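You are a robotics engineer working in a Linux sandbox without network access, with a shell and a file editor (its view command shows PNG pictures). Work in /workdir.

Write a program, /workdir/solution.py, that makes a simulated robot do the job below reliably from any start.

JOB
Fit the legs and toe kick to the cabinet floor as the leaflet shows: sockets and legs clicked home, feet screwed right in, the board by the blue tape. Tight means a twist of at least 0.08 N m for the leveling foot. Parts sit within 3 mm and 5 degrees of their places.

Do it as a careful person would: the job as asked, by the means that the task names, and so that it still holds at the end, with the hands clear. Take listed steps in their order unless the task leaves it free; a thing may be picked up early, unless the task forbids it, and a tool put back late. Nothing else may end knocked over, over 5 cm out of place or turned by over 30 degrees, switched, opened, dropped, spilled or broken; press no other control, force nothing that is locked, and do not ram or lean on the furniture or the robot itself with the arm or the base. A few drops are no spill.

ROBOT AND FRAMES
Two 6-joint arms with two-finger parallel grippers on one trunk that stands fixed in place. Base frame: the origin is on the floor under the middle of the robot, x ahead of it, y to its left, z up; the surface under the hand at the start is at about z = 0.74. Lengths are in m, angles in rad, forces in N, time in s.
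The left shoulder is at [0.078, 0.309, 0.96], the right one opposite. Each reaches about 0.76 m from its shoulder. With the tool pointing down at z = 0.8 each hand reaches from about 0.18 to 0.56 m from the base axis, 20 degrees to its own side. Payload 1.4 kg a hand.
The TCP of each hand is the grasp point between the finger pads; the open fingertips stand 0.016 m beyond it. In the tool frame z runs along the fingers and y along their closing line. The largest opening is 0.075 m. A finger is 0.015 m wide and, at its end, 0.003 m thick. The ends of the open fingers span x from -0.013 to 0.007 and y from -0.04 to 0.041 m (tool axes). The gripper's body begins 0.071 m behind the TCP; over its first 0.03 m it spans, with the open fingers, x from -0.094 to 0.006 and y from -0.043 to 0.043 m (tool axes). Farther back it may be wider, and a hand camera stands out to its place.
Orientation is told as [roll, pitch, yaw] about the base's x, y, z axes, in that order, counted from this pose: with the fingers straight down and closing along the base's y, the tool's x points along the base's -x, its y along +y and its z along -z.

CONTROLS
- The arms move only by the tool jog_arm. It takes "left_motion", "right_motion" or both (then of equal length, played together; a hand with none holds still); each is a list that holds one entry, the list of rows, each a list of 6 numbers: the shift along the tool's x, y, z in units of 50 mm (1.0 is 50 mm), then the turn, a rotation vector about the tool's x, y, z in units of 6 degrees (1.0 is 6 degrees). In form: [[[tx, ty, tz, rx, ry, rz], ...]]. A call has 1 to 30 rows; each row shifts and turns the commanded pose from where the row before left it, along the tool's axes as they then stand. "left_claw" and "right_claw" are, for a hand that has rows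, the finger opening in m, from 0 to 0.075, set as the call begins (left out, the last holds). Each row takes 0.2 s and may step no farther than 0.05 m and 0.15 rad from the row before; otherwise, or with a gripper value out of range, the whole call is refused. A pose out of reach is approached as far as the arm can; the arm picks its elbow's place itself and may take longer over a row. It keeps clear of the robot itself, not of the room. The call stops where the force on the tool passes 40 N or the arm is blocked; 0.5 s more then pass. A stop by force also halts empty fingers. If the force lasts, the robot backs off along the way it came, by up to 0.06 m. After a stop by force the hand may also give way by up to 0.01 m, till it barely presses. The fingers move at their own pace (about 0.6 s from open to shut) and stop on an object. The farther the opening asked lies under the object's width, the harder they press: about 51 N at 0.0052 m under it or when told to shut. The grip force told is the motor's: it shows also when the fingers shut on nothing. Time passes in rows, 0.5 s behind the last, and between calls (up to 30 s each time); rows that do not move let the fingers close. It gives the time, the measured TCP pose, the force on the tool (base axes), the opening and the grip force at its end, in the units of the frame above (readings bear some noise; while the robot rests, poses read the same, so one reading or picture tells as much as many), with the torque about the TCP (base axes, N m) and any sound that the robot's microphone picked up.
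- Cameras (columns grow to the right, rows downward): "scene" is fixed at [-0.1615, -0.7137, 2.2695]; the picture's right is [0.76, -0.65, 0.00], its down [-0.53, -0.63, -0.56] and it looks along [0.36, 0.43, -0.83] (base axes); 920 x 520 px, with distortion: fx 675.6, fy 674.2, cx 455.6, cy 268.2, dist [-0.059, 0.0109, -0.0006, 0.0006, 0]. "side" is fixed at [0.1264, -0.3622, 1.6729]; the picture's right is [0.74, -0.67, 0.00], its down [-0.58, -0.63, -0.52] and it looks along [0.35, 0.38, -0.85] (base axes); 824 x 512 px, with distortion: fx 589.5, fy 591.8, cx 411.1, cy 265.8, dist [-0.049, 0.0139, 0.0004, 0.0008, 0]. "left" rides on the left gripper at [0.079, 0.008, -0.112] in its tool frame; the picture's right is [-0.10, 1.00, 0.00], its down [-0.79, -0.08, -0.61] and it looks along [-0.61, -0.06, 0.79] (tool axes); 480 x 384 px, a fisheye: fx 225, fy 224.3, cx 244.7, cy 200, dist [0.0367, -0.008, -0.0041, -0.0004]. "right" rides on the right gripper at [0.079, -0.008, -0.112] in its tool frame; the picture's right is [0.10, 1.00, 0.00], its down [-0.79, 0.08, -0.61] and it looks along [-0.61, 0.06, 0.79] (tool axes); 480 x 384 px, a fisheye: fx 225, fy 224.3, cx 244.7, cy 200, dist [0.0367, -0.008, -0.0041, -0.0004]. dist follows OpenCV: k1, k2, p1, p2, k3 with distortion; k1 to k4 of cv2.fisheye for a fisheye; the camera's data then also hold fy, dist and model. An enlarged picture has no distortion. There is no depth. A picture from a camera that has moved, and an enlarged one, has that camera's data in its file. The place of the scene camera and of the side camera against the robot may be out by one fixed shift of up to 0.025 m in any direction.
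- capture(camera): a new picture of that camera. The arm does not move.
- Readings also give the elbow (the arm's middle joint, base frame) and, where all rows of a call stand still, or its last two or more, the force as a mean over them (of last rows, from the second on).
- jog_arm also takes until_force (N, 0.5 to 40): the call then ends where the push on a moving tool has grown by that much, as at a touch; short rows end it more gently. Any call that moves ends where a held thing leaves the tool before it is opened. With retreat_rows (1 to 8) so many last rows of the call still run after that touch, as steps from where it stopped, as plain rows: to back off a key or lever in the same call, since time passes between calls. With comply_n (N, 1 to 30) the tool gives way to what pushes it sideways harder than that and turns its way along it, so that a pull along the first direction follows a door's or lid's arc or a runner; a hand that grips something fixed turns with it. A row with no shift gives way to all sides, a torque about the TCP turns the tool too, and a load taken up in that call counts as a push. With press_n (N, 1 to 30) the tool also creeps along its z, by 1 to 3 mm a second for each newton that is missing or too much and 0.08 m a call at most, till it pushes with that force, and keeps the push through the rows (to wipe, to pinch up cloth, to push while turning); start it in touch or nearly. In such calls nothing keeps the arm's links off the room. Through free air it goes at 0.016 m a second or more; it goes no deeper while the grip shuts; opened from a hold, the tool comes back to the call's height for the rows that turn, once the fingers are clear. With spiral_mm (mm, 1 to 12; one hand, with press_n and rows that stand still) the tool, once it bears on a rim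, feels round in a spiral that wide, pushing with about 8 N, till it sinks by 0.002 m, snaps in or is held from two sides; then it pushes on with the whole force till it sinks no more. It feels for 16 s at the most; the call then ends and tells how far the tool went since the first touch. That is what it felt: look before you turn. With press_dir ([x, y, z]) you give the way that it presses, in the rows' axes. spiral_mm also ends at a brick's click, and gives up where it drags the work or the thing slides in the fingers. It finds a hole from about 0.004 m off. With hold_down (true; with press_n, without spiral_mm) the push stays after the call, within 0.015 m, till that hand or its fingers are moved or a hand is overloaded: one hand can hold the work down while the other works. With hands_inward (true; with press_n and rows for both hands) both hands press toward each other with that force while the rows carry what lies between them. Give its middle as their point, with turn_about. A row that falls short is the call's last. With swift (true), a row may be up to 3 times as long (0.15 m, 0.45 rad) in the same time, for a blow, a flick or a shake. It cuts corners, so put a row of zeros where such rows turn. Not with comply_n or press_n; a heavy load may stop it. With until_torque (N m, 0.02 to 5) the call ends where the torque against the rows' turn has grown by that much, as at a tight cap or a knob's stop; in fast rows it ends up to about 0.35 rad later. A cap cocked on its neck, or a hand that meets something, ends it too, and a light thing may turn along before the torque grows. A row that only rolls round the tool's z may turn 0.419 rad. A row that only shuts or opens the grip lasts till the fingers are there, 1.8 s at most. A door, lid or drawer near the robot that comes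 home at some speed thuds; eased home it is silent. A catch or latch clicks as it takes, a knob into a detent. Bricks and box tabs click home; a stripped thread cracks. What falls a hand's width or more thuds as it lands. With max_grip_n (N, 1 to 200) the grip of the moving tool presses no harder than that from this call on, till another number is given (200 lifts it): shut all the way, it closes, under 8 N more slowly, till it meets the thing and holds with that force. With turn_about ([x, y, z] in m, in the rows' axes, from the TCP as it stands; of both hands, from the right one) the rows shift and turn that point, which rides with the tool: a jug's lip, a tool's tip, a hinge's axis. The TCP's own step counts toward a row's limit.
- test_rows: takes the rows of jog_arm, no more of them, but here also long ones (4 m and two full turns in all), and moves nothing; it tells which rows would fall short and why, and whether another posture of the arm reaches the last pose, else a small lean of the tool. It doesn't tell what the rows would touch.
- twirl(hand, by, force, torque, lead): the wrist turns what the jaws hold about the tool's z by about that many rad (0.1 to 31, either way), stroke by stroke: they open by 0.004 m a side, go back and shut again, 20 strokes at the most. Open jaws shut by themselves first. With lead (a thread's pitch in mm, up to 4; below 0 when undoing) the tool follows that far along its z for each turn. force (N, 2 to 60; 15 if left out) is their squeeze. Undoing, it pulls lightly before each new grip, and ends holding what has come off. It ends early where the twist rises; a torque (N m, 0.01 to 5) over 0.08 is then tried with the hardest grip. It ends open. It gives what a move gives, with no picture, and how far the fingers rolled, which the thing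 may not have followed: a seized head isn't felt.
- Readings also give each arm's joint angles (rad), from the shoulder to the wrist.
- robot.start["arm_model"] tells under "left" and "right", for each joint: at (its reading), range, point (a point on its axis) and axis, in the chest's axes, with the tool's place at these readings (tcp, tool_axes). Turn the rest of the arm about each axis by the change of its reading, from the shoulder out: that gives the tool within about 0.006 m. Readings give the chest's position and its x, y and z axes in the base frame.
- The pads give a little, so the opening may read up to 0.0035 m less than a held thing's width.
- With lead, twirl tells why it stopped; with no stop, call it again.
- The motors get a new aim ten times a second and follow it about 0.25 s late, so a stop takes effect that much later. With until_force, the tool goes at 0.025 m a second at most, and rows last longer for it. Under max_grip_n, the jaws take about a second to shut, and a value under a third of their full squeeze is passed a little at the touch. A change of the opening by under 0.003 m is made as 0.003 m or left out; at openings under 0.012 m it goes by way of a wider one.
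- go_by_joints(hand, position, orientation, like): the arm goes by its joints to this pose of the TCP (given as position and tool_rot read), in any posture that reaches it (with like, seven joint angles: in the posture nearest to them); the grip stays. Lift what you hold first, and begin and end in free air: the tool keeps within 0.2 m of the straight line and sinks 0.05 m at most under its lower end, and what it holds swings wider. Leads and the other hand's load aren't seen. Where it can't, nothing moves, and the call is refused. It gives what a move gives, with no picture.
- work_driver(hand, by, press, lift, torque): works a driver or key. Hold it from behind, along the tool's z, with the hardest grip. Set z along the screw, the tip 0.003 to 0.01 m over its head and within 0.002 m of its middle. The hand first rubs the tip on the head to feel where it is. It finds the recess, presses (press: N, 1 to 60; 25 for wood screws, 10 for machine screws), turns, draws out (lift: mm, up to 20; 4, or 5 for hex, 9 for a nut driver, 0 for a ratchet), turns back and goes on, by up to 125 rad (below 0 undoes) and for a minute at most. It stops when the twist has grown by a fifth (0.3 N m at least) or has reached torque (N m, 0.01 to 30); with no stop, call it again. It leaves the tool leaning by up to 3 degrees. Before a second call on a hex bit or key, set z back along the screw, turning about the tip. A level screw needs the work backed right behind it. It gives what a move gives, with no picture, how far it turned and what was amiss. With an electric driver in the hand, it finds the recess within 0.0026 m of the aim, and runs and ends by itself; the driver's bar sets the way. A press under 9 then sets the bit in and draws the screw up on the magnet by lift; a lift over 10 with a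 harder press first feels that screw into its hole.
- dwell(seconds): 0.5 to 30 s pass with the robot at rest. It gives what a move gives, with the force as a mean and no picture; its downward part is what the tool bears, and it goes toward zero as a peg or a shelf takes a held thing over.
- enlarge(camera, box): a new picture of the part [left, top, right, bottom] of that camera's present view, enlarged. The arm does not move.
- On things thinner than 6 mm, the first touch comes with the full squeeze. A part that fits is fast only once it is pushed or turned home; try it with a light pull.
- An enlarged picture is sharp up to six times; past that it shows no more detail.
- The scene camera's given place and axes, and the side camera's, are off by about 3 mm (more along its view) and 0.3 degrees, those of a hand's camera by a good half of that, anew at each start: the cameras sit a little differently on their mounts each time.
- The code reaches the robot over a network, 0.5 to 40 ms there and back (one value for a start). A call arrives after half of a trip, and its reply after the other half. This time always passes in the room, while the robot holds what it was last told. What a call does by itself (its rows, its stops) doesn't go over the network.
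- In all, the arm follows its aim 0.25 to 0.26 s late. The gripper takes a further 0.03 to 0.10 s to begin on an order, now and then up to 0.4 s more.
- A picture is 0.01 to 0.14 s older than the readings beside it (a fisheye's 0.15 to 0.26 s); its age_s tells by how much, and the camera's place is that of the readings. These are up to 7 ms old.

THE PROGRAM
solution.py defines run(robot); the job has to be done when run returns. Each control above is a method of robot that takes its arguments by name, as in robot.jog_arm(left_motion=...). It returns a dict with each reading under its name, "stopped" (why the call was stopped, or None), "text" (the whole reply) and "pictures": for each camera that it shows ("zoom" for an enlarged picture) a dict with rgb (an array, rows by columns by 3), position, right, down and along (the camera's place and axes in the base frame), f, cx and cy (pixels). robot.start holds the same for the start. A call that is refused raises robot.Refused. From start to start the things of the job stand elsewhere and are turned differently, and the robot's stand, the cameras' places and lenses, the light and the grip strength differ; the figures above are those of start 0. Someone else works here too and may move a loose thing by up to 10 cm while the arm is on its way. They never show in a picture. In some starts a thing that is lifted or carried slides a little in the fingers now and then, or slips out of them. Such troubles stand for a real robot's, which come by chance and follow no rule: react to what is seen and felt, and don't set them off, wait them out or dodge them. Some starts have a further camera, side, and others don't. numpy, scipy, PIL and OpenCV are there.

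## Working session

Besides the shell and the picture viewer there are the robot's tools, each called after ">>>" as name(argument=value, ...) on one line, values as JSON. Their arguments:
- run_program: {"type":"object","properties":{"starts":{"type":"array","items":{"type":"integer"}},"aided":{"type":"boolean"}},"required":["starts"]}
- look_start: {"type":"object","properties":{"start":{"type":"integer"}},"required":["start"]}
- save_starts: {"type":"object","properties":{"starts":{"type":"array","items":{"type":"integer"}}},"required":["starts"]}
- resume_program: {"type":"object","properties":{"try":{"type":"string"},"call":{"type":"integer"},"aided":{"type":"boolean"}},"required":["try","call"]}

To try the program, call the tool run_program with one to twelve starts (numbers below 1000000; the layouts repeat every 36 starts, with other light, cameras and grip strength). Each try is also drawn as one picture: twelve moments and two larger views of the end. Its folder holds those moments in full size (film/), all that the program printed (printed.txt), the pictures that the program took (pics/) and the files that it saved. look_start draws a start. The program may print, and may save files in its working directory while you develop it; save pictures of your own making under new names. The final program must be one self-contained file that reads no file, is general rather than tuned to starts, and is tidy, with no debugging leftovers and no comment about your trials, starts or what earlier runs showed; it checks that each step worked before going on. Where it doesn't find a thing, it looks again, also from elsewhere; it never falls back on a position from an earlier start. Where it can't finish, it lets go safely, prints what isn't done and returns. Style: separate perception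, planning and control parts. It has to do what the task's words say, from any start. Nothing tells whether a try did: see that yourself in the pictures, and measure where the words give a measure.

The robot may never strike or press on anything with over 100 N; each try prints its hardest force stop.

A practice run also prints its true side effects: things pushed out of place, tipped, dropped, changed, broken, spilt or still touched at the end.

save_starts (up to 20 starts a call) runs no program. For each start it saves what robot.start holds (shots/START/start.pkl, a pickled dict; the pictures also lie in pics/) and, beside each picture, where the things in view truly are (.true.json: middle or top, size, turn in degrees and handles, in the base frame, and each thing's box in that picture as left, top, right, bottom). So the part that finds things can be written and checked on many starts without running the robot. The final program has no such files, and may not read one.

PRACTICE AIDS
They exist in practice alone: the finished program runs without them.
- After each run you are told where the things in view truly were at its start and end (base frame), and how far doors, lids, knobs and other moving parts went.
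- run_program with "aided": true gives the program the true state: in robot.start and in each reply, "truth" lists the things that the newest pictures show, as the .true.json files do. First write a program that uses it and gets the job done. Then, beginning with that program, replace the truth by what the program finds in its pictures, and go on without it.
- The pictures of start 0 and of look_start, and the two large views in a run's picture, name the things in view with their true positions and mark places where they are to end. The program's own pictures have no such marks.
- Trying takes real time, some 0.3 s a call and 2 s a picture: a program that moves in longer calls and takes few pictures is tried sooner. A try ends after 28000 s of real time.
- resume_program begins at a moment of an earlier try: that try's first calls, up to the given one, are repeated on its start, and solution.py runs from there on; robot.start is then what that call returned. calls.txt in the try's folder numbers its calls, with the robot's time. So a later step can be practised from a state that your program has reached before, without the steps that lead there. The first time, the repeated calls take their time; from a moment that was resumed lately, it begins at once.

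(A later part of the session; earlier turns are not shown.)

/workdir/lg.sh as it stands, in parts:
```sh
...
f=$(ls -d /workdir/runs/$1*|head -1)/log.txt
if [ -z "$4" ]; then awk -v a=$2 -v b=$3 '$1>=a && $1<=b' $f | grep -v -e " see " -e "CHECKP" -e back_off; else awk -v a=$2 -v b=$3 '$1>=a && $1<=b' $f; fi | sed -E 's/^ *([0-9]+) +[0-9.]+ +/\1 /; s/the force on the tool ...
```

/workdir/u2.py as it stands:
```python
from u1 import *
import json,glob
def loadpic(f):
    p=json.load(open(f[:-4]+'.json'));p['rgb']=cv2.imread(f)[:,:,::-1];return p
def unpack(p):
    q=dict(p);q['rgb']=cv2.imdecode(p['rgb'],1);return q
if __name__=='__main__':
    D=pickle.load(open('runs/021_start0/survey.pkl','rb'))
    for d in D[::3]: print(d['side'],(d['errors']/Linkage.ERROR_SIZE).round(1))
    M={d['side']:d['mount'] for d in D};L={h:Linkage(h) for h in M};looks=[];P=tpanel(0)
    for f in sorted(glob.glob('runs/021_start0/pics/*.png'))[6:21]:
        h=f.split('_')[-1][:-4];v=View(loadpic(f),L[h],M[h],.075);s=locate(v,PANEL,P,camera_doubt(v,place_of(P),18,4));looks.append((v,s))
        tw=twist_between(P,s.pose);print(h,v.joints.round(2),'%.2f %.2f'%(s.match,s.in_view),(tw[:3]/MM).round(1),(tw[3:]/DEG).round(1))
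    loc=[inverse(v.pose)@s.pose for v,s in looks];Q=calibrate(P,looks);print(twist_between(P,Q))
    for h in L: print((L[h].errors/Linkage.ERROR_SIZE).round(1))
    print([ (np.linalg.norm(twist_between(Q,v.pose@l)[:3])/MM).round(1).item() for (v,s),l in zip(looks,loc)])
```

```bash
cd /workdir; cat src/b_see.py
```

```text
# ======================================================================================
# Perception
# ======================================================================================


def picture_pose(picture):
    """The pose of a picture's camera, as the robot reads it."""
    pose = shift(*picture["position"])
    pose[:3, :3] = Rotation.from_matrix(np.c_[picture["right"], picture["down"], picture["along"]]).as_matrix()
    return pose


class View:
    """A picture from a hand camera; mount is the camera's pose in the tool frame."""

    def __init__(self, picture, linkage, mount, opening):
        self.linkage, self.mount = linkage, mount
        self.joints = linkage.backward(picture_pose(picture) @ inverse(mount))
        self.rgb = np.asarray(picture["rgb"], np.float32)
        self.log = np.log(self.rgb + 10)
        self.focal = np.array([picture["f"], picture.get("fy") or picture["f"]])
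        self.centre = np.array([picture["cx"], picture["cy"]])
        self.fisheye = picture["dist"] if picture.get("model") == "fisheye" else None
        self.size = np.array(self.rgb.shape[1::-1])
        self.update_pose()
        self.open = self._open_pixels(opening)

    def update_pose(self):
        self.pose = self.linkage.camera_pose(self.joints, self.mount)
        self.eye = place_of(self.pose)

    def _bent(self, angle):
        return angle * np.polyval([*self.fisheye[::-1], 1.0], angle ** 2)

    def pixels_of(self, local):
        if self.fisheye is None:
            return self.centre + self.focal * local[..., :2] / np.maximum(local[..., 2:], 1e-3)
        off_axis = np.hypot(local[..., 0], local[..., 1]) + 1e-12
        angle = np.minimum(np.arctan2(off_axis, local[..., 2]), 1.5)
        return self.centre + self.focal * local[..., :2] * (self._bent(angle) / off_axis)[..., None]

    def project(self, points):
        return self.pixels_of((points - self.eye) @ self.pose[:3, :3])

    def on_plane(self, pixels, height):
        """Where the rays of these pixels meet a level plane."""
        flat = (np.asarray(pixels, float) - self.centre) / self.focal
        if self.fisheye is not None:
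            angles = np.linspace(0, 1.5, 150)
            flat = unit(flat) * np.tan(np.interp(np.linalg.norm(flat, axis=-1, keepdims=True), self._bent(angles), angles))
        rays = np.concatenate([flat, np.ones_like(flat[..., :1])], -1) @ self.pose[:3, :3].T
        return self.eye + rays * (height - self.eye[2]) / np.minimum(rays[..., 2:], -1e-3)

    def scale(self, point):
        """Pixels per metre at a point."""
        return self.focal[0] / np.linalg.norm(point - self.eye)

    def fill(self, mask, pixels, value):
        hull = cv2.convexHull(np.clip(pixels, -4000, 4000).round().astype(np.int32))
        cv2.fillConvexPoly(mask, hull, value)

    def _open_pixels(self, opening):
        """Mask of the pixels that show neither the robot's hand nor the rim of the lens."""
        mask = np.zeros(self.rgb.shape[:2], np.uint8)
        mask[3:-3, 3:-3] = 1
        if self.fisheye is not None:
            mask &= cv2.circle(np.zeros_like(mask), tuple(int(c) for c in self.centre), int(1.1 * self.focal[0]), 1, -1)
        bodies = [HAND_BODY.corners()]
        for side, outline in itertools.product((-1, 1), (FINGER[:4], FINGER[2:6], FINGER[4:])):
            x, z, thickness = outline.T
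            bodies.append(np.vstack([np.c_[x, side * (opening / 2 + out), z] for out in (0 * x, thickness)]))
        for corners in bodies:
            padded = (corners[:, None] + 2.5 * MM * np.vstack([np.eye(3), -np.eye(3)])).reshape(-1, 3)
            spans = (corners[:, None] + corners[None]).reshape(-1, 3) / 2
            self.fill(mask, self.pixels_of(apply(inverse(self.mount), np.vstack([padded, spans]))), 0)
        return mask.astype(np.float32)

    def shows(self, points, others=(), tints=None):
        """Which points are in the picture, not hidden by the hand or the others, and not seen against those tints."""
        seen = sample(self.open, self.project(points)) > 0.5
        rays = points - self.eye
        for thing in others:
            if np.linalg.norm(np.cross(unit(rays), thing.middle - self.eye), axis=1).min(initial=1) < 1.1 * thing.shape.radius:
                entry = thing.shape.entry(apply(inverse(thing.pose), self.eye), rays @ thing.pose[:3, :3], -1 * MM)
                seen &= entry > (9.0 if np.array_equal(thing.shape.tints, tints) else 0.985)
        return seen

    def cover(self, mask, thing, value):
        for solid in thing.shape.solids:
            self.fill(mask, self.project(apply(thing.pose, solid.corners())), value)


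def sample(image, pixels):
    """Image values at an array of pixel places; zero outside the image."""
    if pixels.size == 0:
        return np.zeros(pixels.shape[:-1] + image.shape[2:])
    grid = pixels.reshape(-1, pixels.shape[-2] if pixels.ndim > 1 else 1, 2).astype(np.float32)
    return cv2.remap(image, grid, None, cv2.INTER_LINEAR).reshape(pixels.shape[:-1] + image.shape[2:])


class Outline:
    """The edges of a shape that a view should show, and how they move in it when the shape moves."""

    def __init__(self, view, shape, pose, others=()):
        eye = apply(inverse(pose), view.eye)
        edges = np.vstack([shape.edges] + [self._flanks(solid, eye, shape.spacing) for solid in shape.solids if solid.round])
        rays = edges[:, :3] - eye
        seen = np.ones(len(edges), bool) if shape.flat else shape.entry(eye, rays, 0.3 * MM) > 1
        seen &= np.linalg.norm(np.cross(edges[:, 3:], unit(rays)), axis=1) > 0.2
        self.expected = np.count_nonzero(seen)
        seen &= view.shows(apply(pose, edges[:, :3]), others, shape.tints)
        edges, rays = edges[seen], rays[seen]
        across = np.cross(edges[:, 3:], UP) if shape.flat else unit(np.cross(edges[:, 3:], rays))
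        if shape.flat:
            self.border = np.ones(len(edges), bool)
        else:
            ahead, behind = (np.isfinite(shape.entry(eye, rays + side * 1.2 * MM * across)) for side in (1, -1))
            self.border = ahead != behind
            across[ahead & ~behind] *= -1
        self.view, self.shape = view, shape
        self.points, self.tangents, self.across = edges[:, :3], edges[:, 3:], across
        self.move_to(pose)

    @staticmethod
    def _flanks(solid, eye, spacing):
        """The two lines along which the sight grazes a cylinder."""
        radius, (bottom, top) = solid.half[0] / MM, (solid.middle[2] + np.array([-1, 1]) * solid.half[2]) / MM
        spread = np.arccos(min(1.0, solid.half[0] / (np.hypot(*eye[:2]) + 1e-9)))
        feet = [radius * np.array([np.cos(a), np.sin(a)]) for a in np.arctan2(eye[1], eye[0]) + np.array([-spread, spread])]
        return np.vstack([line((*foot, bottom), (*foot, top), spacing) for foot in feet])[:None if spread > 0.2 else 0]

    def move_to(self, pose):
        """Project the edges anew; flow tells how their pixels follow a twist about the shape's middle."""
        points, rotation = apply(pose, self.points), pose[:3, :3]
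        self.pixels = self.view.project(points)
        slope = np.stack([self.view.project(points + 1e-5 * axis) - self.pixels for axis in np.eye(3)], -1) / 1e-5
        tangents = unit(np.einsum("nij,nj->ni", slope, self.tangents @ rotation.T))
        self.normals = tangents[:, ::-1] * [1, -1]
        self.normals *= np.sign(np.einsum("ni,nij,nj->n", self.normals, slope, self.across @ rotation.T))[:, None]
        levers = points - apply(pose, self.shape.middle)
        self.flow = np.concatenate([slope, np.cross(levers[:, None], slope)], -1)
        self.normal_flow = np.einsum("ni,nij->nj", self.normals, self.flow)


@dataclass
class Sighting:
    pose: np.ndarray
    covariance: np.ndarray
    match: float  # share of the edges in view, or of the border alone, that the picture bears out
    detail: float  # that share of all those edges
    in_view: float  # share of the edges that nothing hides

    def good(self, match=0.55, in_view=0.25):
        return self.match >= match and self.in_view >= in_view


def doubt(millimetres, degrees, frame=np.eye(4)):
    """Covariance of a twist from its standard deviations along and about a frame's axes."""
    axes = np.kron(np.eye(2), frame[:3, :3])
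    sizes = np.r_[np.broadcast_to(millimetres, 3) * MM, np.broadcast_to(degrees, 3) * DEG]
    return axes @ np.diag(sizes ** 2) @ axes.T


def search(view, shape, pose, covariance, others=(), rounds=7, count=500):
    """Coarse pose: draw poses round the guess and close in on those whose border has the most contrast."""
    outline = Outline(view, shape, pose, others)
    if np.count_nonzero(outline.border) < 10:
        return pose, 0.0
    random = np.random.default_rng(0)
    tinted = view.log @ shape.tints.T
    scale = view.scale(apply(pose, shape.middle))
    reaches = np.maximum(np.array([1.3, shape.spacing * (4.8 if shape.flat else 1.6)]) * MM * scale, [1.5, 2.0])
    information, spread, total, best = inverse(covariance), 2.0 * covariance, np.zeros(6), 0.0
    for _ in range(rounds):
        used = np.flatnonzero(outline.border)
        used = used[::1 + len(used) // 160]
        twists = random.standard_normal((count, 6)) @ np.linalg.cholesky(spread).T
        twists[0] = 0
        reach = np.clip(0.7 * np.sqrt(np.mean((twists @ outline.normal_flow[used].T) ** 2)), *reaches)
        image = np.atleast_3d(cv2.blur(tinted, (2 * int(0.7 * reach) + 1,) * 2))
        pixels = outline.pixels[used] + (twists @ outline.flow[used].reshape(-1, 6).T).reshape(count, -1, 2)
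        inner, outer = pixels - reach * outline.normals[used], pixels + reach * outline.normals[used]
        contrast = np.tanh(1.3 * (sample(image, inner) - sample(image, outer)).max(-1))
        scores = (contrast * sample(view.open, inner) * sample(view.open, outer)).mean(1)
        order = np.argsort(0.004 * np.einsum("ni,ij,nj->n", twists + total, information, twists + total) - scores)
        elite = twists[order[:count // 16]]
        step, best = elite[:len(elite) // 3].mean(0), scores[order[0]]
        spread = 1.3 * (elite - step).T @ (elite - step) / len(elite) + 0.04 * spread
        pose, total = moved(pose, step, apply(pose, shape.middle)), total + step
        outline.move_to(pose)
    return pose, float(best)


def find_edges(view, outline, reach):
    """Offset along each normal to the best edge within reach, and how clear that edge is."""
    steps = np.arange(-reach - 3, reach + 3.01, 0.5)
    colours = sample(view.rgb, outline.pixels[:, None] + steps[:, None] * outline.normals[:, None]) + 10
    light = colours ** 1.6
    slope = np.linalg.norm(gaussian_filter1d(light, 1.6, axis=1, order=1), axis=2)
    change = gaussian_filter1d(np.log(colours), 1.6, axis=1, order=1) * 5
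    contrast = np.where(outline.border[:, None], outline.shape.contrast(-change), 1.2 * np.linalg.norm(change, axis=2))
    peaks = np.zeros(slope.shape, bool)
    peaks[:, 1:-1] = (slope[:, 1:-1] >= slope[:, :-2]) & (slope[:, 1:-1] > slope[:, 2:])
    merit = peaks * (np.abs(steps) <= reach) * np.clip(contrast, 0, 0.8) * (1 - 0.5 * (steps / reach) ** 2)
    rows, best = np.arange(len(merit)), np.clip(merit.argmax(1), 1, len(steps) - 2)
    before, at, after = (slope[rows, best + k] for k in (-1, 0, 1))
    offsets = steps[best] + 0.25 * np.clip((before - after) / np.minimum(before - 2 * at + after, -1e-6), -1, 1)
    return offsets, np.clip((merit[rows, best] - 0.08) / 0.2, 0, 1)


def refine(view, shape, pose, guess, covariance, others=()):
    """Exact pose: fit the shape's edges to those of the picture, starting near them."""
    information = inverse(covariance)
    grain = max(0.6, 0.35 * MM * view.scale(apply(pose, shape.middle)))
    centred = shift(*shape.middle)
    for width in (4.0, 2.5, 1.6, 1.0, 1.0):
        outline = Outline(view, shape, pose, others)
        if np.count_nonzero(outline.border) < 10:
            return Sighting(guess, covariance, 0.0, 0.0, 0.0)
        offsets, clear = find_edges(view, outline, round(2 * width * grain) + 1)
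        trust = 1 / (1 + clear.sum() / (40 if shape.flat else 12)) / grain ** 2  # neighbouring points err alike
        flow, strayed, twist = outline.normal_flow, twist_between(guess @ centred, pose @ centred), np.zeros(6)
        for _ in range(4):
            misses = offsets - flow @ twist
            weights = trust * clear * np.where(outline.border, 1, 0.6) / (1 + (misses / (width * grain)) ** 2) ** 2
            normal = flow.T @ (flow * weights[:, None]) + information
            twist = np.linalg.solve(normal, flow.T @ (weights * offsets) - information @ strayed)
        pose = moved(pose, twist, apply(pose, shape.middle))
    hits = (np.abs(offsets - flow @ twist) < 1.6 * grain) & (clear > 0.4)
    return Sighting(pose, inverse(normal), max(hits[outline.border].mean(), hits.mean()), hits.mean(), len(hits) / outline.expected)


def locate(view, shape, guess, covariance, others=()):
    """Where a thing is that should be near the guess."""
    starts = [search(view, shape, guess, covariance, others)[0], guess]
    sightings = [refine(view, shape, starts[0], guess, covariance, others)]
    if sightings[0].match < 0.85:
        starts[0] = search(view, shape, guess, 2 * covariance, others, rounds=9, count=1200)[0]
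        sightings += [refine(view, shape, start, guess, covariance, others) for start in starts]
    return max(sightings, key=lambda sighting: (sighting.match + sighting.detail) * min(sighting.in_view, 0.5) ** 0.3)


def carried(lever):
    """The matrix that takes a twist about one point to the same twist about a point that lies the lever away."""
    matrix = np.eye(6)
    matrix[:3, 3:] = np.cross(np.eye(3), lever).T
    return matrix


def pivot_doubt(lever, millimetres, degrees):
    """Covariance of a thing's twist when it may shift, and turn about a pivot from which it lies the lever away."""
    return carried(lever) @ doubt(millimetres, degrees) @ carried(lever).T


def camera_doubt(view, point, millimetres, degrees):
    """Covariance of a thing's seeming twist about a point, when the camera's own pose is in doubt."""
    return pivot_doubt(point - view.eye, millimetres, degrees)


def from_above(view, image, xs, ys, height):
    """The image laid out on a level grid, and the mask of the cells that the view shows."""
    pixels = view.project(np.stack(np.broadcast_arrays(xs[None], ys[:, None], height), -1))
    return sample(image, pixels), sample(view.open, pixels)


def guess_panel(view, count=4):
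    """The likeliest poses of a bright oblong with a blue strip on it."""
    cell = 6 * MM
    xs, ys = np.arange(-0.05, 0.95, cell), np.arange(-0.6, 0.8, cell)
    log, shown = from_above(view, view.log, xs, ys, PANEL_Z)
    bright, blue = log[..., 2], log[..., 2] - log[..., 0]
    bright = np.tanh(3 * (bright - np.percentile(bright[shown > 0], 95) + 0.4)) * shown
    blue = np.tanh(3 * np.maximum(blue - np.median(blue[bright > 0.5]) - 0.2, 0)) * shown
    grid = np.stack(np.meshgrid(*[np.arange(-48, 49) * cell] * 2, [0.0]), -1)[:, :, 0]
    found = []
    for yaw in np.arange(0, 360, 4) * DEG:
        x, y, _ = np.moveaxis(apply(turn("z", -yaw), grid), -1, 0) / MM
        outside = np.maximum(np.abs(x) - 205, np.abs(y) - 135)
        strip = (np.abs(x) < 100) & (np.abs(y - 86) < 16)
        inner, outer = (outside < 0) & (outside > -36), (outside > 0) & (outside < 36)
        score = (cv2.filter2D(bright.astype(np.float32), -1, (inner / inner.sum() - outer / outer.sum()).astype(np.float32))
                 + cv2.filter2D(blue.astype(np.float32), -1, (strip / strip.sum()).astype(np.float32)))
        row, column = np.unravel_index(score.argmax(), score.shape)
        found.append((score.max(), shift(xs[column], ys[row], PANEL_Z) @ turn("z", yaw)))
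    return [pose for _, pose in sorted(found, key=lambda item: -item[0])[:3 * count:3]]


def blobs(view, shape, middle, span, known):
    """Places within span of the middle where something of a shape's colour stands out, the clearest first."""
    cell, height = 4 * MM, TABLE_Z + 22 * MM
    xs, ys = (np.arange(centre - span, centre + span, cell) for centre in middle[:2])
    unknown = np.ones(view.open.shape, np.uint8)
    for thing in known:
        view.cover(unknown, thing, 0)
    tinted, shown = from_above(view, view.log @ shape.tints.mean(0), xs, ys, height)
    weight = shown * from_above(view, cv2.erode(unknown, np.ones((5, 5))).astype(np.float32), xs, ys, height)[0]

    def mean(size):
        return cv2.GaussianBlur(tinted * weight, (0, 0), size / cell) / (cv2.GaussianBlur(weight, (0, 0), size / cell) + 0.05)

    response = (mean(13 * MM) - mean(45 * MM)) * cv2.GaussianBlur(weight, (0, 0), 8 * MM / cell)
    rows, columns = np.nonzero((response > 0.2) & (response == cv2.dilate(response, np.ones((9, 9)))))
    order = np.argsort(-response[rows, columns])
    return [np.array([xs[column], ys[row], height]) for row, column in zip(rows[order], columns[order])]


def identify(view, shapes, spot, support, others, least=0.62):
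    """Which of the shapes rests near the spot, and how; None if none of them matches that well."""
    found, aim_doubt = [], camera_doubt(view, spot, 3, 0.6)
    for shape, rest in [(shape, rest) for shape in shapes for rest in shape.rests]:
        tilt = lean_of(rest)
        count = 1 if shape.round and abs(np.sin(tilt)) < 0.1 else 8
        guesses = [shape.resting(spot, support, rest, k * (1 if shape is LEG else 2) * np.pi / count) for k in range(count)]
        trials = [(*search(view, shape, guess, aim_doubt + doubt((spread, spread, 1), (1.5, 1.5, 18)), others, count=300 + 600 // count), guess)
                  for guess in guesses for spread in ((12, 4) if count == 1 else (12,))]
        for pose, score, guess in sorted(trials, key=lambda trial: -trial[1])[:2]:
            if score > 0.3:
                guess = moved(guess, twist_between(guess, pose) * [1, 1, 0, 0, 0, 1])
                sighting = refine(view, shape, pose, guess, aim_doubt + doubt((6, 6, 1), (2, 2, 10)), others)
                likely = 0.15 * (tilt == 0 and shape.round) - 0.1 * (tilt > 3)
                if sighting.match > 0.5 and has_colour(view, shape, sighting.pose, others):
                    found.append((sighting.match + 0.5 * sighting.detail + likely, sighting, shape))
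    _, sighting, shape = max(found, key=lambda item: item[0], default=(0, None, None))
    return Thing(shape, sighting.pose, shape is not LEG) if found and sighting.good(max(least, 1.42 - sighting.in_view), 0.55) else None


def has_colour(view, shape, pose, others):
    """Whether the inside of a shape's outline has that shape's colour, nearly all the way round."""
    outline = Outline(view, shape, pose, others)
    if np.count_nonzero(outline.border) < 10:
        return False
    pixels, across = outline.pixels[outline.border], outline.normals[outline.border] * 2 * MM * view.scale(place_of(pose))
    change = sample(view.log, pixels - across) - sample(view.log, pixels + across)
    least, usual = np.percentile(shape.contrast(change), [25, 50])
    brighter, on_wood = np.median(change.mean(1)), np.median(change[:, 2] - change[:, 0]) > 0.15
    if shape is FOOT:
        return least > (0.45 if on_wood else 0.25) and usual < 3 and (-0.3 if on_wood else -0.75) < brighter < 0.6
    return least > 0.28 and usual > 0.45 and (shape is CLIP or brighter < -0.22)


def tell_ends(view, leg, others):
    """Settle which way round a leg is, if the view shows whether one of its ends is open."""
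    upper = apply(inverse(leg.pose), view.eye)[2] > 40 * MM
    end = (leg.pose if upper else leg.pose @ LEG_FLIPPED) @ shift(0, 0, 80 * MM)
    bore = apply(end, np.vstack([circle(radius, 0, 12)[:, :3] for radius in (3, 6, 8.5)]))
    rim = apply(end, circle(13.3, 0, 24)[:, :3])
    if unit(view.eye - place_of(end)) @ end[:3, 2] > 0.25 and view.shows(np.vstack([bore, rim]), others).mean() > 0.9:
        grey = view.log.mean(2)
        depth = np.median(sample(grey, view.project(rim))) - np.percentile(sample(grey, view.project(bore)), 30)
        if depth > 0.3 or abs(depth) < 0.12:
            leg.pose = leg.pose if upper == (depth > 0.3) else leg.pose @ LEG_FLIPPED
            leg.ends_known = True


def find_channel(view, home, others):
    """The pose of a fitted clip that may be turned any way from its home; None if its channel is hidden."""
    others, trials = [*others, Thing(CLIP_RING, home)], []
    for guess in home @ turn("z", np.arange(0, 360, 20) * DEG):
        unsure = pivot_doubt(guess[:3, :3] @ CLIP_CHANNEL.middle, 1.0, (0.3, 0.3, 8))
        pose, score = search(view, CLIP_CHANNEL, guess, unsure, others, rounds=5, count=160)
        trials.append(((score - 0.3) * np.count_nonzero(Outline(view, CLIP_CHANNEL, pose, others).border), pose, unsure))
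    _, pose, unsure = max(trials, key=lambda trial: trial[0])
    sighting = refine(view, CLIP_CHANNEL, pose, pose, unsure, others)
    return home @ turn("z", yaw_of(inverse(home) @ sighting.pose)) if sighting.good(0.45, 0.3) else None


def calibrate(panel_pose, looks):
    """Fit the arms' errors and the panel's pose to (view, sighting of the panel) pairs; returns that pose."""
    linkages = list(dict.fromkeys(view.linkage for view, _ in looks))
    seen = []
    for view, sighting in looks:
        lever = carried(place_of(sighting.pose) - place_of(view.linkage.true_pose(view.joints)))
        play = lever @ view.linkage.jacobian(view.joints) * 0.15 * DEG
        weight = inverse(np.linalg.cholesky(sighting.covariance + play @ play.T + doubt(0.5, 0.05)))
        seen.append((view, inverse(view.pose) @ sighting.pose, weight))

    def panel_at(values):
        return shift(values[0], values[1], 0) @ level(panel_pose, PANEL_Z) @ turn("z", values[2])

    def misses(values):
        for linkage, errors in zip(linkages, values[3:].reshape(len(linkages), -1)):
            linkage.errors = errors * Linkage.ERROR_SIZE
        usual = [place_of(linkage.true_pose(Linkage.USUAL) - linkage.forward(Linkage.USUAL)) / (5 * MM) for linkage in linkages]
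        return np.concatenate([values[3:]] + usual + [
            weight @ twist_between(panel_at(values), view.linkage.camera_pose(view.joints, view.mount) @ local)
            for view, local, weight in seen])

    start = np.concatenate([np.zeros(3)] + [linkage.errors / Linkage.ERROR_SIZE for linkage in linkages])
    best = least_squares(misses, start, loss="cauchy", f_scale=3.0, x_scale="jac", max_nfev=25).x
    misses(best)
    for (view, sighting), (_, local, _) in zip(looks, seen):
        view.update_pose()
        sighting.pose = view.pose @ local
    return panel_at(best)


def find_rack(panel, sockets):
    """The pose of the strip in which the sockets stand: along the line that most of them are on, beside the panel."""
    spots = [apply(inverse(panel.pose), thing.middle)[:2] for thing in sockets if lean_of(thing.pose) < 0.1]
    best = 0, None
    for first, second in itertools.permutations([spot for spot in spots if abs(spot[0]) < 0.3], 2):
        along = unit(second - first)
        votes = sum(abs((spot - first) @ [along[1], -along[0]]) < 4 * MM for spot in spots)
        if along[1] > np.cos(9 * DEG) and votes > best[0]:
            middle = first + along * (25 * MM - first[1])
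            best = votes, level(panel.pose @ shift(*middle) @ turn("z", -np.arcsin(along[0])), TABLE_Z)
    return best[1]
```

```bash
cd /workdir; cat w0.py; grep -n "CHECKPOINT board" runs/032_start2/log.txt; awk '$1>=206' runs/032_start2/log.txt | grep -v -e "back_off" | sed -E 's/^ *([0-9]+) +[0-9.]+ +/\1 /; s/ +/ /g' | cut -c1-190 | sed -n 1,110p
```

```text
from u2 import *
import os
SHAPES={s.name:s for s in (CLIP_RING,CLIP_CHANNEL,PANEL,SOCKET,LEG,FOOT,CLIP,BOARD,LEAFLET,RACK,ROBOT_BEAM,HAND,LINK)}
def rundir(r): return glob.glob('/workdir/runs/%s*'%r)[0]
def pics(r): return sorted([f for f in glob.glob(rundir(r)+'/pics/*.png') if not os.path.basename(f).startswith('000_')],key=lambda f:int(os.path.basename(f).split('_')[0]))
def views(r): return pickle.load(open(rundir(r)+'/views.pkl','rb'))
def remake(r,d):
    L=Linkage(d['side']);L.errors=d['errors'];v=View(loadpic(pics(r)[d['pic']-1]),L,d['mount'],d['width'])
    return v,SHAPES[d['shape']],[Thing(SHAPES[n],p) for n,p in d['others']]
def show(r,ks,n=3,name='a',size=400):
    V=views(r);ims=[]
    for k in ks:
        ds=[d for d in V if d['pic']==k]
        if ds:
            X=[(remake(r,d),d) for d in ds];v=X[0][0][0];im=draw(v,[(x[1],d['pose'],x[2]) for x,d in X],size/v.size[1])
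        else: im=cv2.imread(pics(r)[k-1]);im=cv2.resize(im,None,fx=size/im.shape[0],fy=size/im.shape[0],interpolation=cv2.INTER_AREA)
        cv2.putText(im,str(k),(5,20),0,.7,(0,0,255),2);ims.append(im)
    sheet(ims,n,name)
if __name__=='__main__':
    import sys;show(sys.argv[1],eval(sys.argv[2]),*map(eval,sys.argv[3:4]),size=int(sys.argv[4]) if len(sys.argv)>4 else 400)
153: 206  321.2 CHECKPOINT board
245: 292  429.0 CHECKPOINT board
307: 352  504.5 CHECKPOINT board
206 see #96 clip m0.88 d0.80 v0.87 [-0.2 -0.4 0.2][0.0 -0.2 0.4]
206 height_of_fitted > h 0.2 T:clip(0 13 20 t0 y1) socket(-0 1 9 t0 y-44)
206 CHECKPOINT board
206 find_board
210 see #97 cabinet floor m0.85 d0.85 v0.53 [3.4 -1.1 0.4][-0.1 -0.2 0.0]
210 see #97 board m0.88 d0.88 v0.96 [2.1 -21.5 -0.0][0.0 -0.0 -2.2]
210 find_board > [21.5 201.3 -18.1][0.0 0.0 -2.2] T:board[21.0 201.4 26.0] t0 y-2
210 take_board left board@[571.8 70.3 783.9]/0 c2.3 lean20 al20 final 18
212 see #98 cabinet floor m0.78 d0.78 v0.32 [-1.3 -0.0 -0.2][-0.4 -0.2 0.0]
214 see #99 cabinet floor m0.77 d0.77 v0.31 [-0.4 0.1 0.4][-0.2 -0.1 0.0]
214 close_in > [0.4 0.5 -0.1][0.5 0.1 0.1]
215 grip > w 12.2
223 grip > w 11.6
223 insert_board left
226 post_watcher > [396.3 3.7 327.9]
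227 see #101 cabinet floor m0.79 d0.79 v0.33 [0.7 -2.1 -0.1][-0.3 -0.1 -0.4]
228 see #102 cabinet floor m0.93 d0.93 v0.55 [-1.0 -9.2 -1.0][0.6 -0.2 -0.0]
228 see #102 board m0.84 d0.72 v0.69 [-1.8 5.9 -0.1][-1.1 -0.1 0.3]
229 see #103 cabinet floor m0.76 d0.76 v0.34 [1.2 7.3 1.2][-0.1 0.1 -0.3]
229 see #103 board m0.90 d0.90 v0.25 [0.8 1.1 -1.0][0.0 -0.1 0.0]
229 gauge_held_board > [-15.5 2.2 45.8][6.7 0.2 0.6] F[ 3. -1. -3.] T:board[-6.0 114.3 98.0] t6 y0
231 see #104 cabinet floor m0.83 d0.83 v0.33 [-1.1 1.8 -0.6][-0.5 0.1 0.3]
232 see #105 cabinet floor m0.91 d0.91 v0.51 [-1.0 0.1 -3.0][-0.1 0.3 0.3]
232 see #105 board m0.82 d0.81 v0.71 [1.4 -3.9 -1.4][0.1 0.4 0.0]
233 see #106 cabinet floor m0.83 d0.83 v0.34 [0.6 -0.2 1.8][-0.0 0.1 -0.2]
233 see #106 board m0.88 d0.88 v0.25 [-1.7 -3.4 3.6][-0.1 -0.7 -0.1]
233 gauge_held_board > [9.4 3.4 38.5][1.2 0.7 -0.0] F[-0. 0. -2.] T:board[9.2 119.8 89.0] t1 y0
235 see #107 cabinet floor m0.83 d0.83 v0.31 [0.7 1.3 0.0][0.1 -0.1 0.1]
236 see #108 cabinet floor m0.91 d0.91 v0.52 [-1.4 -1.1 -2.0][-0.1 0.1 0.1]
236 see #108 board m0.87 d0.84 v0.71 [0.4 1.0 -0.9][0.3 0.1 0.1]
237 see #109 cabinet floor m0.82 d0.82 v0.31 [1.2 1.0 1.4][0.0 0.0 -0.1]
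237 see #109 board m0.83 d0.83 v0.25 [-0.5 -1.0 1.2][-0.0 -0.5 -0.0]
237 gauge_held_board > [1.7 -0.7 31.4][-0.2 0.1 0.5] F[ 0. 0. -2.] T:board[1.1 116.0 82.0] t1 y0
239 see #110 cabinet floor m0.82 d0.82 v0.31 [0.3 0.8 0.3][0.1 -0.1 -0.0]
240 see #111 cabinet floor m0.89 d0.89 v0.55 [-0.5 -11.1 0.8][0.5 -0.3 -0.1]
240 see #111 board m0.78 d0.67 v0.71 [-1.7 6.7 -0.1][-1.1 -0.1 -0.0]
241 see #112 cabinet floor m0.80 d0.80 v0.34 [0.8 8.6 0.0][0.0 0.1 -0.3]
241 see #112 board m0.80 d0.80 v0.25 [1.7 4.8 -3.3][0.5 0.3 0.3]
241 gauge_held_board > [-9.9 0.7 27.5][-0.4 -0.6 0.1] F[-0. -0. -2.] T:board[0.1 117.1 82.0] t1 y0
243 see #113 cabinet floor m0.87 d0.87 v0.38 [-0.5 1.4 1.3][-0.6 -0.3 0.4]
244 see #114 cabinet floor m0.92 d0.92 v0.51 [-1.4 -0.7 -3.8][-0.1 0.5 0.1]
244 see #114 board m0.86 d0.86 v0.71 [1.7 -1.6 0.3][-0.1 0.4 0.2]
245 see #115 cabinet floor m0.87 d0.87 v0.38 [1.2 0.7 3.1][-0.1 -0.3 -0.0]
245 see #115 board m0.83 d0.83 v0.25 [-2.1 -4.9 4.5][-0.3 -0.7 -0.2]
245 gauge_held_board > [10.9 -0.4 34.3][0.2 -0.3 -0.9] F[-0. 1. -2.] T:board[9.0 115.8 86.0] t0 y-1
247 see #116 cabinet floor m0.87 d0.87 v0.40 [1.0 1.4 1.4][0.0 -0.4 0.1]
248 see #117 cabinet floor m0.92 d0.92 v0.52 [-2.2 -2.3 -4.4][0.0 0.7 -0.1]
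248 see #117 board m0.90 d0.87 v0.69 [1.0 2.3 0.1][0.3 -0.1 0.2]
249 see #118 cabinet floor m0.87 d0.87 v0.40 [2.1 2.0 3.9][-0.0 -0.5 0.1]
249 see #118 board m0.81 d0.81 v0.25 [-1.1 -2.3 2.2][-0.2 -0.3 -0.1]
249 gauge_held_board > [0.9 -1.5 30.6][-0.5 0.3 0.0] F[ 1. -0. -2.] T:board[0.0 115.1 82.0] t1 y0
250 go > 11.6/0N d 10.2 off[0.5 0.5 -0.0][-0.2 -0.2 0.1] F[-0. 0. -2.] T[-0.01 0.03 0.02]
251 go > 31.6/0N d 29.6 off[0.6 0.0 0.0][-0.2 -0.2 0.1] F[-0. 0. -1.] T[-0.03 0.06 0.04]
252 go > 29.6/5N d 29.1 off[0.9 0.4 0.0][-0.2 -0.4 0.1] F[-2. 0. 2.] T[-0.13 0.01 -0.02]
253 go > 29.1/8N d 28.9 off[0.7 0.5 0.0][0.1 -0.4 0.0] F[-2. 0. 5.] T[ 0.03 0.05 -0.06]
254 go > 28.9/8N d 29.0 off[0.7 0.5 0.0][0.1 -0.4 0.0] F[-2. 0. 5.] T[-0.02 0.06 -0.07]
255 go > 29.0/5N d 28.9 off[1.0 0.3 0.0][-0.1 -0.2 0.1] F[-3. 1. -0.] T[-0.31 0. 0. ]
256 go > 28.9/10N d 29.3 off[1.3 1.2 0.0][0.1 -0.3 0.1] F[-2. 1. 7.] T[ 0. 0.06 -0.07]
259 see #119 cabinet floor m0.85 d0.85 v0.38 [0.2 0.6 0.3][0.1 -0.3 0.0]
260 see #120 cabinet floor m0.89 d0.89 v0.54 [-1.4 -12.0 -1.5][0.6 0.3 -0.3]
260 see #120 board m0.77 d0.77 v0.62 [-1.9 7.1 0.1][-0.4 0.2 -0.1]
261 see #121 cabinet floor m0.81 d0.81 v0.40 [1.8 9.0 2.1][-0.1 -0.5 0.1]
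261 see #121 board m0.47 d0.47 v0.24 [1.7 4.5 -3.7][0.4 0.2 0.2]
261 gauge_held_board > [-5.5 -1.5 0.7][-0.4 -0.7 0.1] F[ 4. -2. -1.] T:board[0.1 117.1 53.0] t1 y0
265 see #122 cabinet floor m0.86 d0.86 v0.38 [-1.4 2.1 -0.4][-0.3 0.1 0.1]
266 see #123 cabinet floor m0.89 d0.89 v0.53 [-0.4 -11.0 -1.7][0.5 0.3 -0.2]
266 see #123 board m0.84 d0.78 v0.61 [-0.9 4.1 -0.4][-0.4 0.1 0.2]
267 see #124 cabinet floor m0.86 d0.86 v0.39 [0.4 10.4 1.5][-0.4 -0.2 0.2]
267 see #124 board m0.51 d0.51 v0.25 [1.5 3.3 -3.0][0.3 0.1 0.1]
267 gauge_held_board > [-6.9 -0.1 -1.8][-0.4 -0.4 0.3] F[ 3. -0. -1.] T:board[2.0 116.0 53.0] t1 y0
271 see #125 cabinet floor m0.87 d0.87 v0.38 [0.6 1.4 -0.4][-0.2 -0.0 0.2]
272 see #126 cabinet floor m0.90 d0.90 v0.52 [-2.0 -2.4 -3.7][-0.0 0.7 -0.1]
272 see #126 board m0.86 d0.86 v0.61 [1.9 -5.3 -1.2][0.8 0.1 0.1]
273 see #127 cabinet floor m0.86 d0.86 v0.37 [1.9 2.2 3.3][0.0 -0.4 0.2]
273 see #127 board m0.40 d0.40 v0.23 [-1.3 -2.9 3.2][-0.2 -0.4 -0.1]
273 gauge_held_board > [3.1 0.6 -2.6][0.0 0.4 0.3] F[ 3. -1. 1.] T:board[7.0 114.8 53.0] t0 y0
277 see #128 cabinet floor m0.82 d0.82 v0.29 [0.1 -0.2 0.1][0.1 -0.0 -0.1]
278 see #129 cabinet floor m0.92 d0.92 v0.51 [-1.9 -2.0 -3.4][-0.0 0.5 -0.1]
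278 see #129 board m0.87 d0.87 v0.60 [0.0 0.3 -0.9][0.2 -0.1 -0.1]
279 see #130 cabinet floor m0.81 d0.81 v0.29 [1.6 1.5 1.9][0.2 -0.0 -0.0]
279 see #130 board m0.40 d0.40 v0.26 [-1.3 -2.7 3.3][-0.1 -0.7 -0.1]
279 gauge_held_board > [-0.9 1.7 -3.1][0.6 0.4 0.5] F[ 3. -1. -0.] T:board[3.0 116.0 53.0] t1 y0
279 let_go left 0.0300
284 see #131 cabinet floor m0.66 d0.66 v0.47 [0.5 0.4 1.2][-0.0 -0.3 0.0]
284 see #131 board m0.57 d0.51 v0.69 [1.9 -0.8 1.0][-2.1 4.5 -0.6]
285 see #132 cabinet floor m0.91 d0.91 v0.54 [-1.2 -11.1 -0.6][0.5 -0.1 -0.2]
285 see #132 board m0.58 d0.58 v0.67 [-0.4 -1.3 -0.7][0.2 0.4 0.1]
285 gauge_board > [2.3 -0.4 -2.7][-4.0 -1.4 0.0] T:board[3.2 119.0 52.0] t4 y0
285 PRINT Setback: the board is not quite in its place.
289 check_panel
292 see #133 cabinet floor m0.98 d0.98 v0.58 [0.7 9.0 2.4][0.2 -0.1 0.1]
292 check_panel > [368.4 81.6 760.4]-88.0
292 CHECKPOINT board
292 find_board
294 see #134 cabinet floor m0.72 d0.72 v0.54 [0.9 1.9 1.0][0.0 -0.3 0.1]
294 see #134 board m0.96 d0.75 v0.82 [-72.6 -1.1 -0.5][0.0 -0.1 0.0]
294 find_board > [-1.6 127.4 -18.2][0.1 0.0 0.0] T:board[3.2 119.0 52.0] t4 y0
294 take_board left board@[496.5 89.8 783.8]/0 c0.9 lean10 al10 final 30
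296 see #135 cabinet floor m0.76 d0.76 v0.32 [0.3 -1.1 2.0][0.0 0.1 -0.3]
298 see #136 cabinet floor m0.65 d0.65 v0.30 [-2.4 -0.5 -0.9][-0.1 -0.3 -0.1]
300 see #137 cabinet floor m0.68 d0.68 v0.29 [0.4 -0.2 0.3][-0.1 -0.1 0.1]
302 see #138 cabinet floor m0.70 d0.70 v0.30 [0.2 0.3 -0.0][0.1 0.0 0.1]
302 close_in > [0.5 -1.0 0.4][-0.2 -0.1 -0.2]
303 grip > w 11.9
311 grip > w 11.6
311 insert_board left
314 post_watcher > [396.1 2.8 326.4]
315 see #140 cabinet floor m0.74 d0.74 v0.39 [12.3 0.7 1.9][-0.2 -0.7 -0.7]
316 see #141 cabinet floor m0.98 d0.98 v0.55 [-1.9 -0.6 -5.3][-0.2 0.7 0.1]
316 see #141 board m0.86 d0.86 v0.58 [4.8 7.7 8.7][-2.1 1.2 -0.7]
```

```bash
cd /workdir; OMP_NUM_THREADS=1 python w0.py 032_start2 "[102,105,120,121]" 2 620
```

```text
(no output)
```

View /workdir/v/a.png

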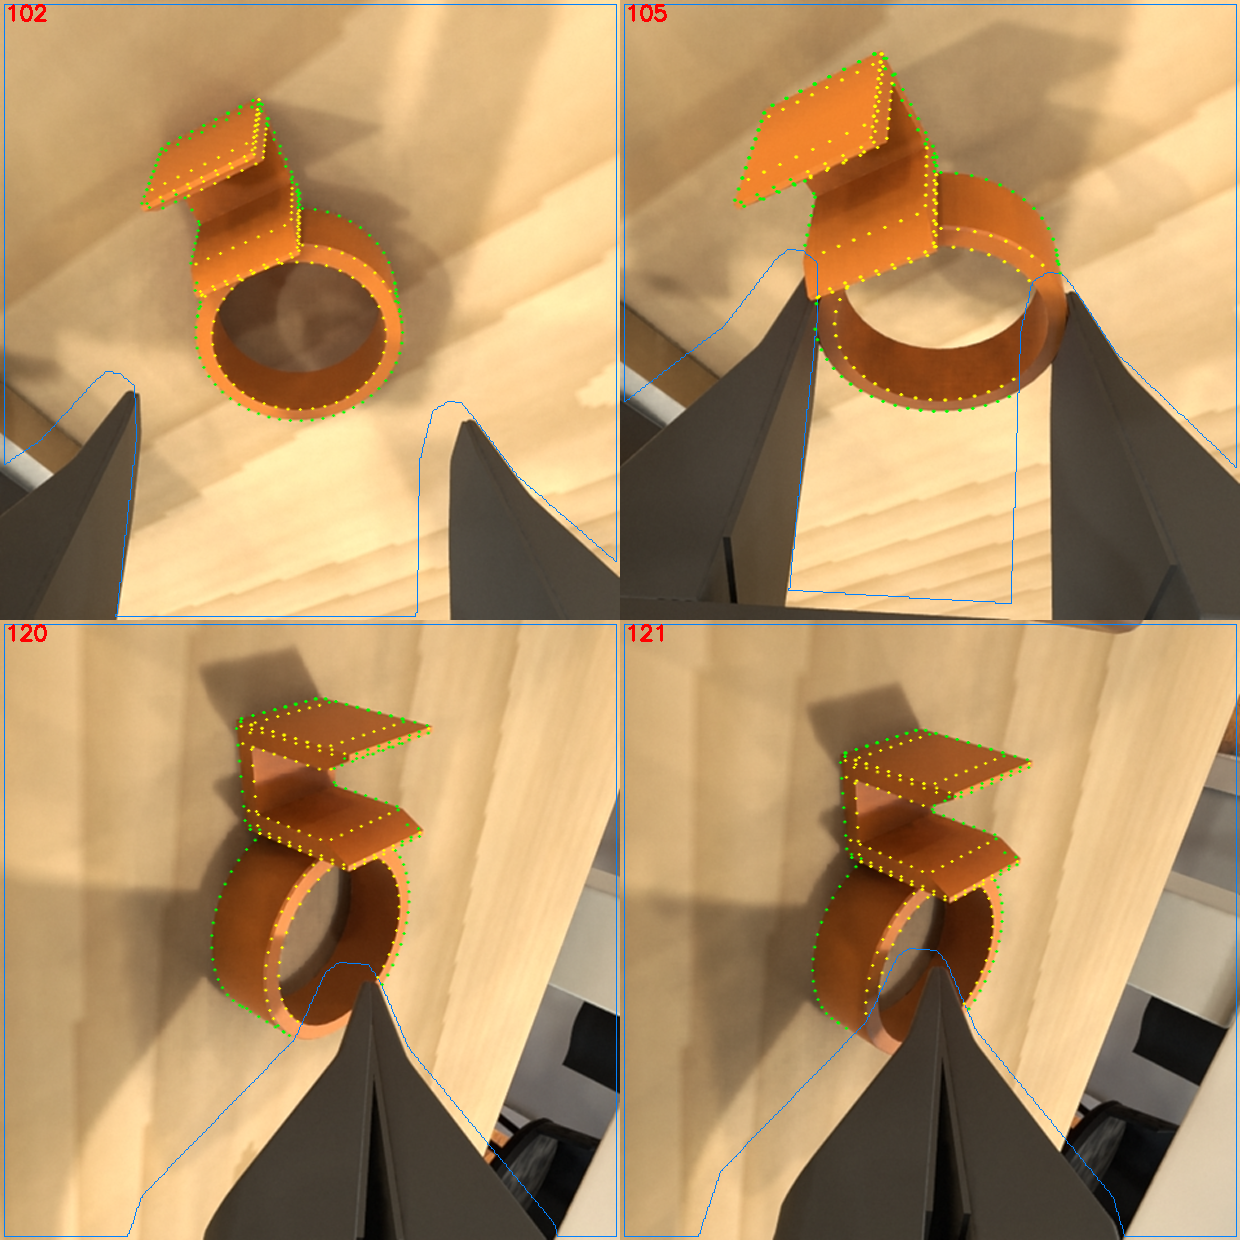

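```bash
cd /workdir; ls runs | grep ^032; sed -i "s#def rundir(r): return glob.glob('/workdir/runs/%s\*'%r)\[0\]#def rundir(r): return sorted(glob.glob('/workdir/runs/%s*'%r),key=len)[0]#" w0.py; OMP_NUM_THREADS=1 python w0.py 032_start2 "[102,105,120,121]" 2 620
```

```text
032_start1
032_start10
032_start11
032_start13
032_start14
032_start16
032_start17
032_start2
032_start21
032_start25
032_start6
032_start8
```

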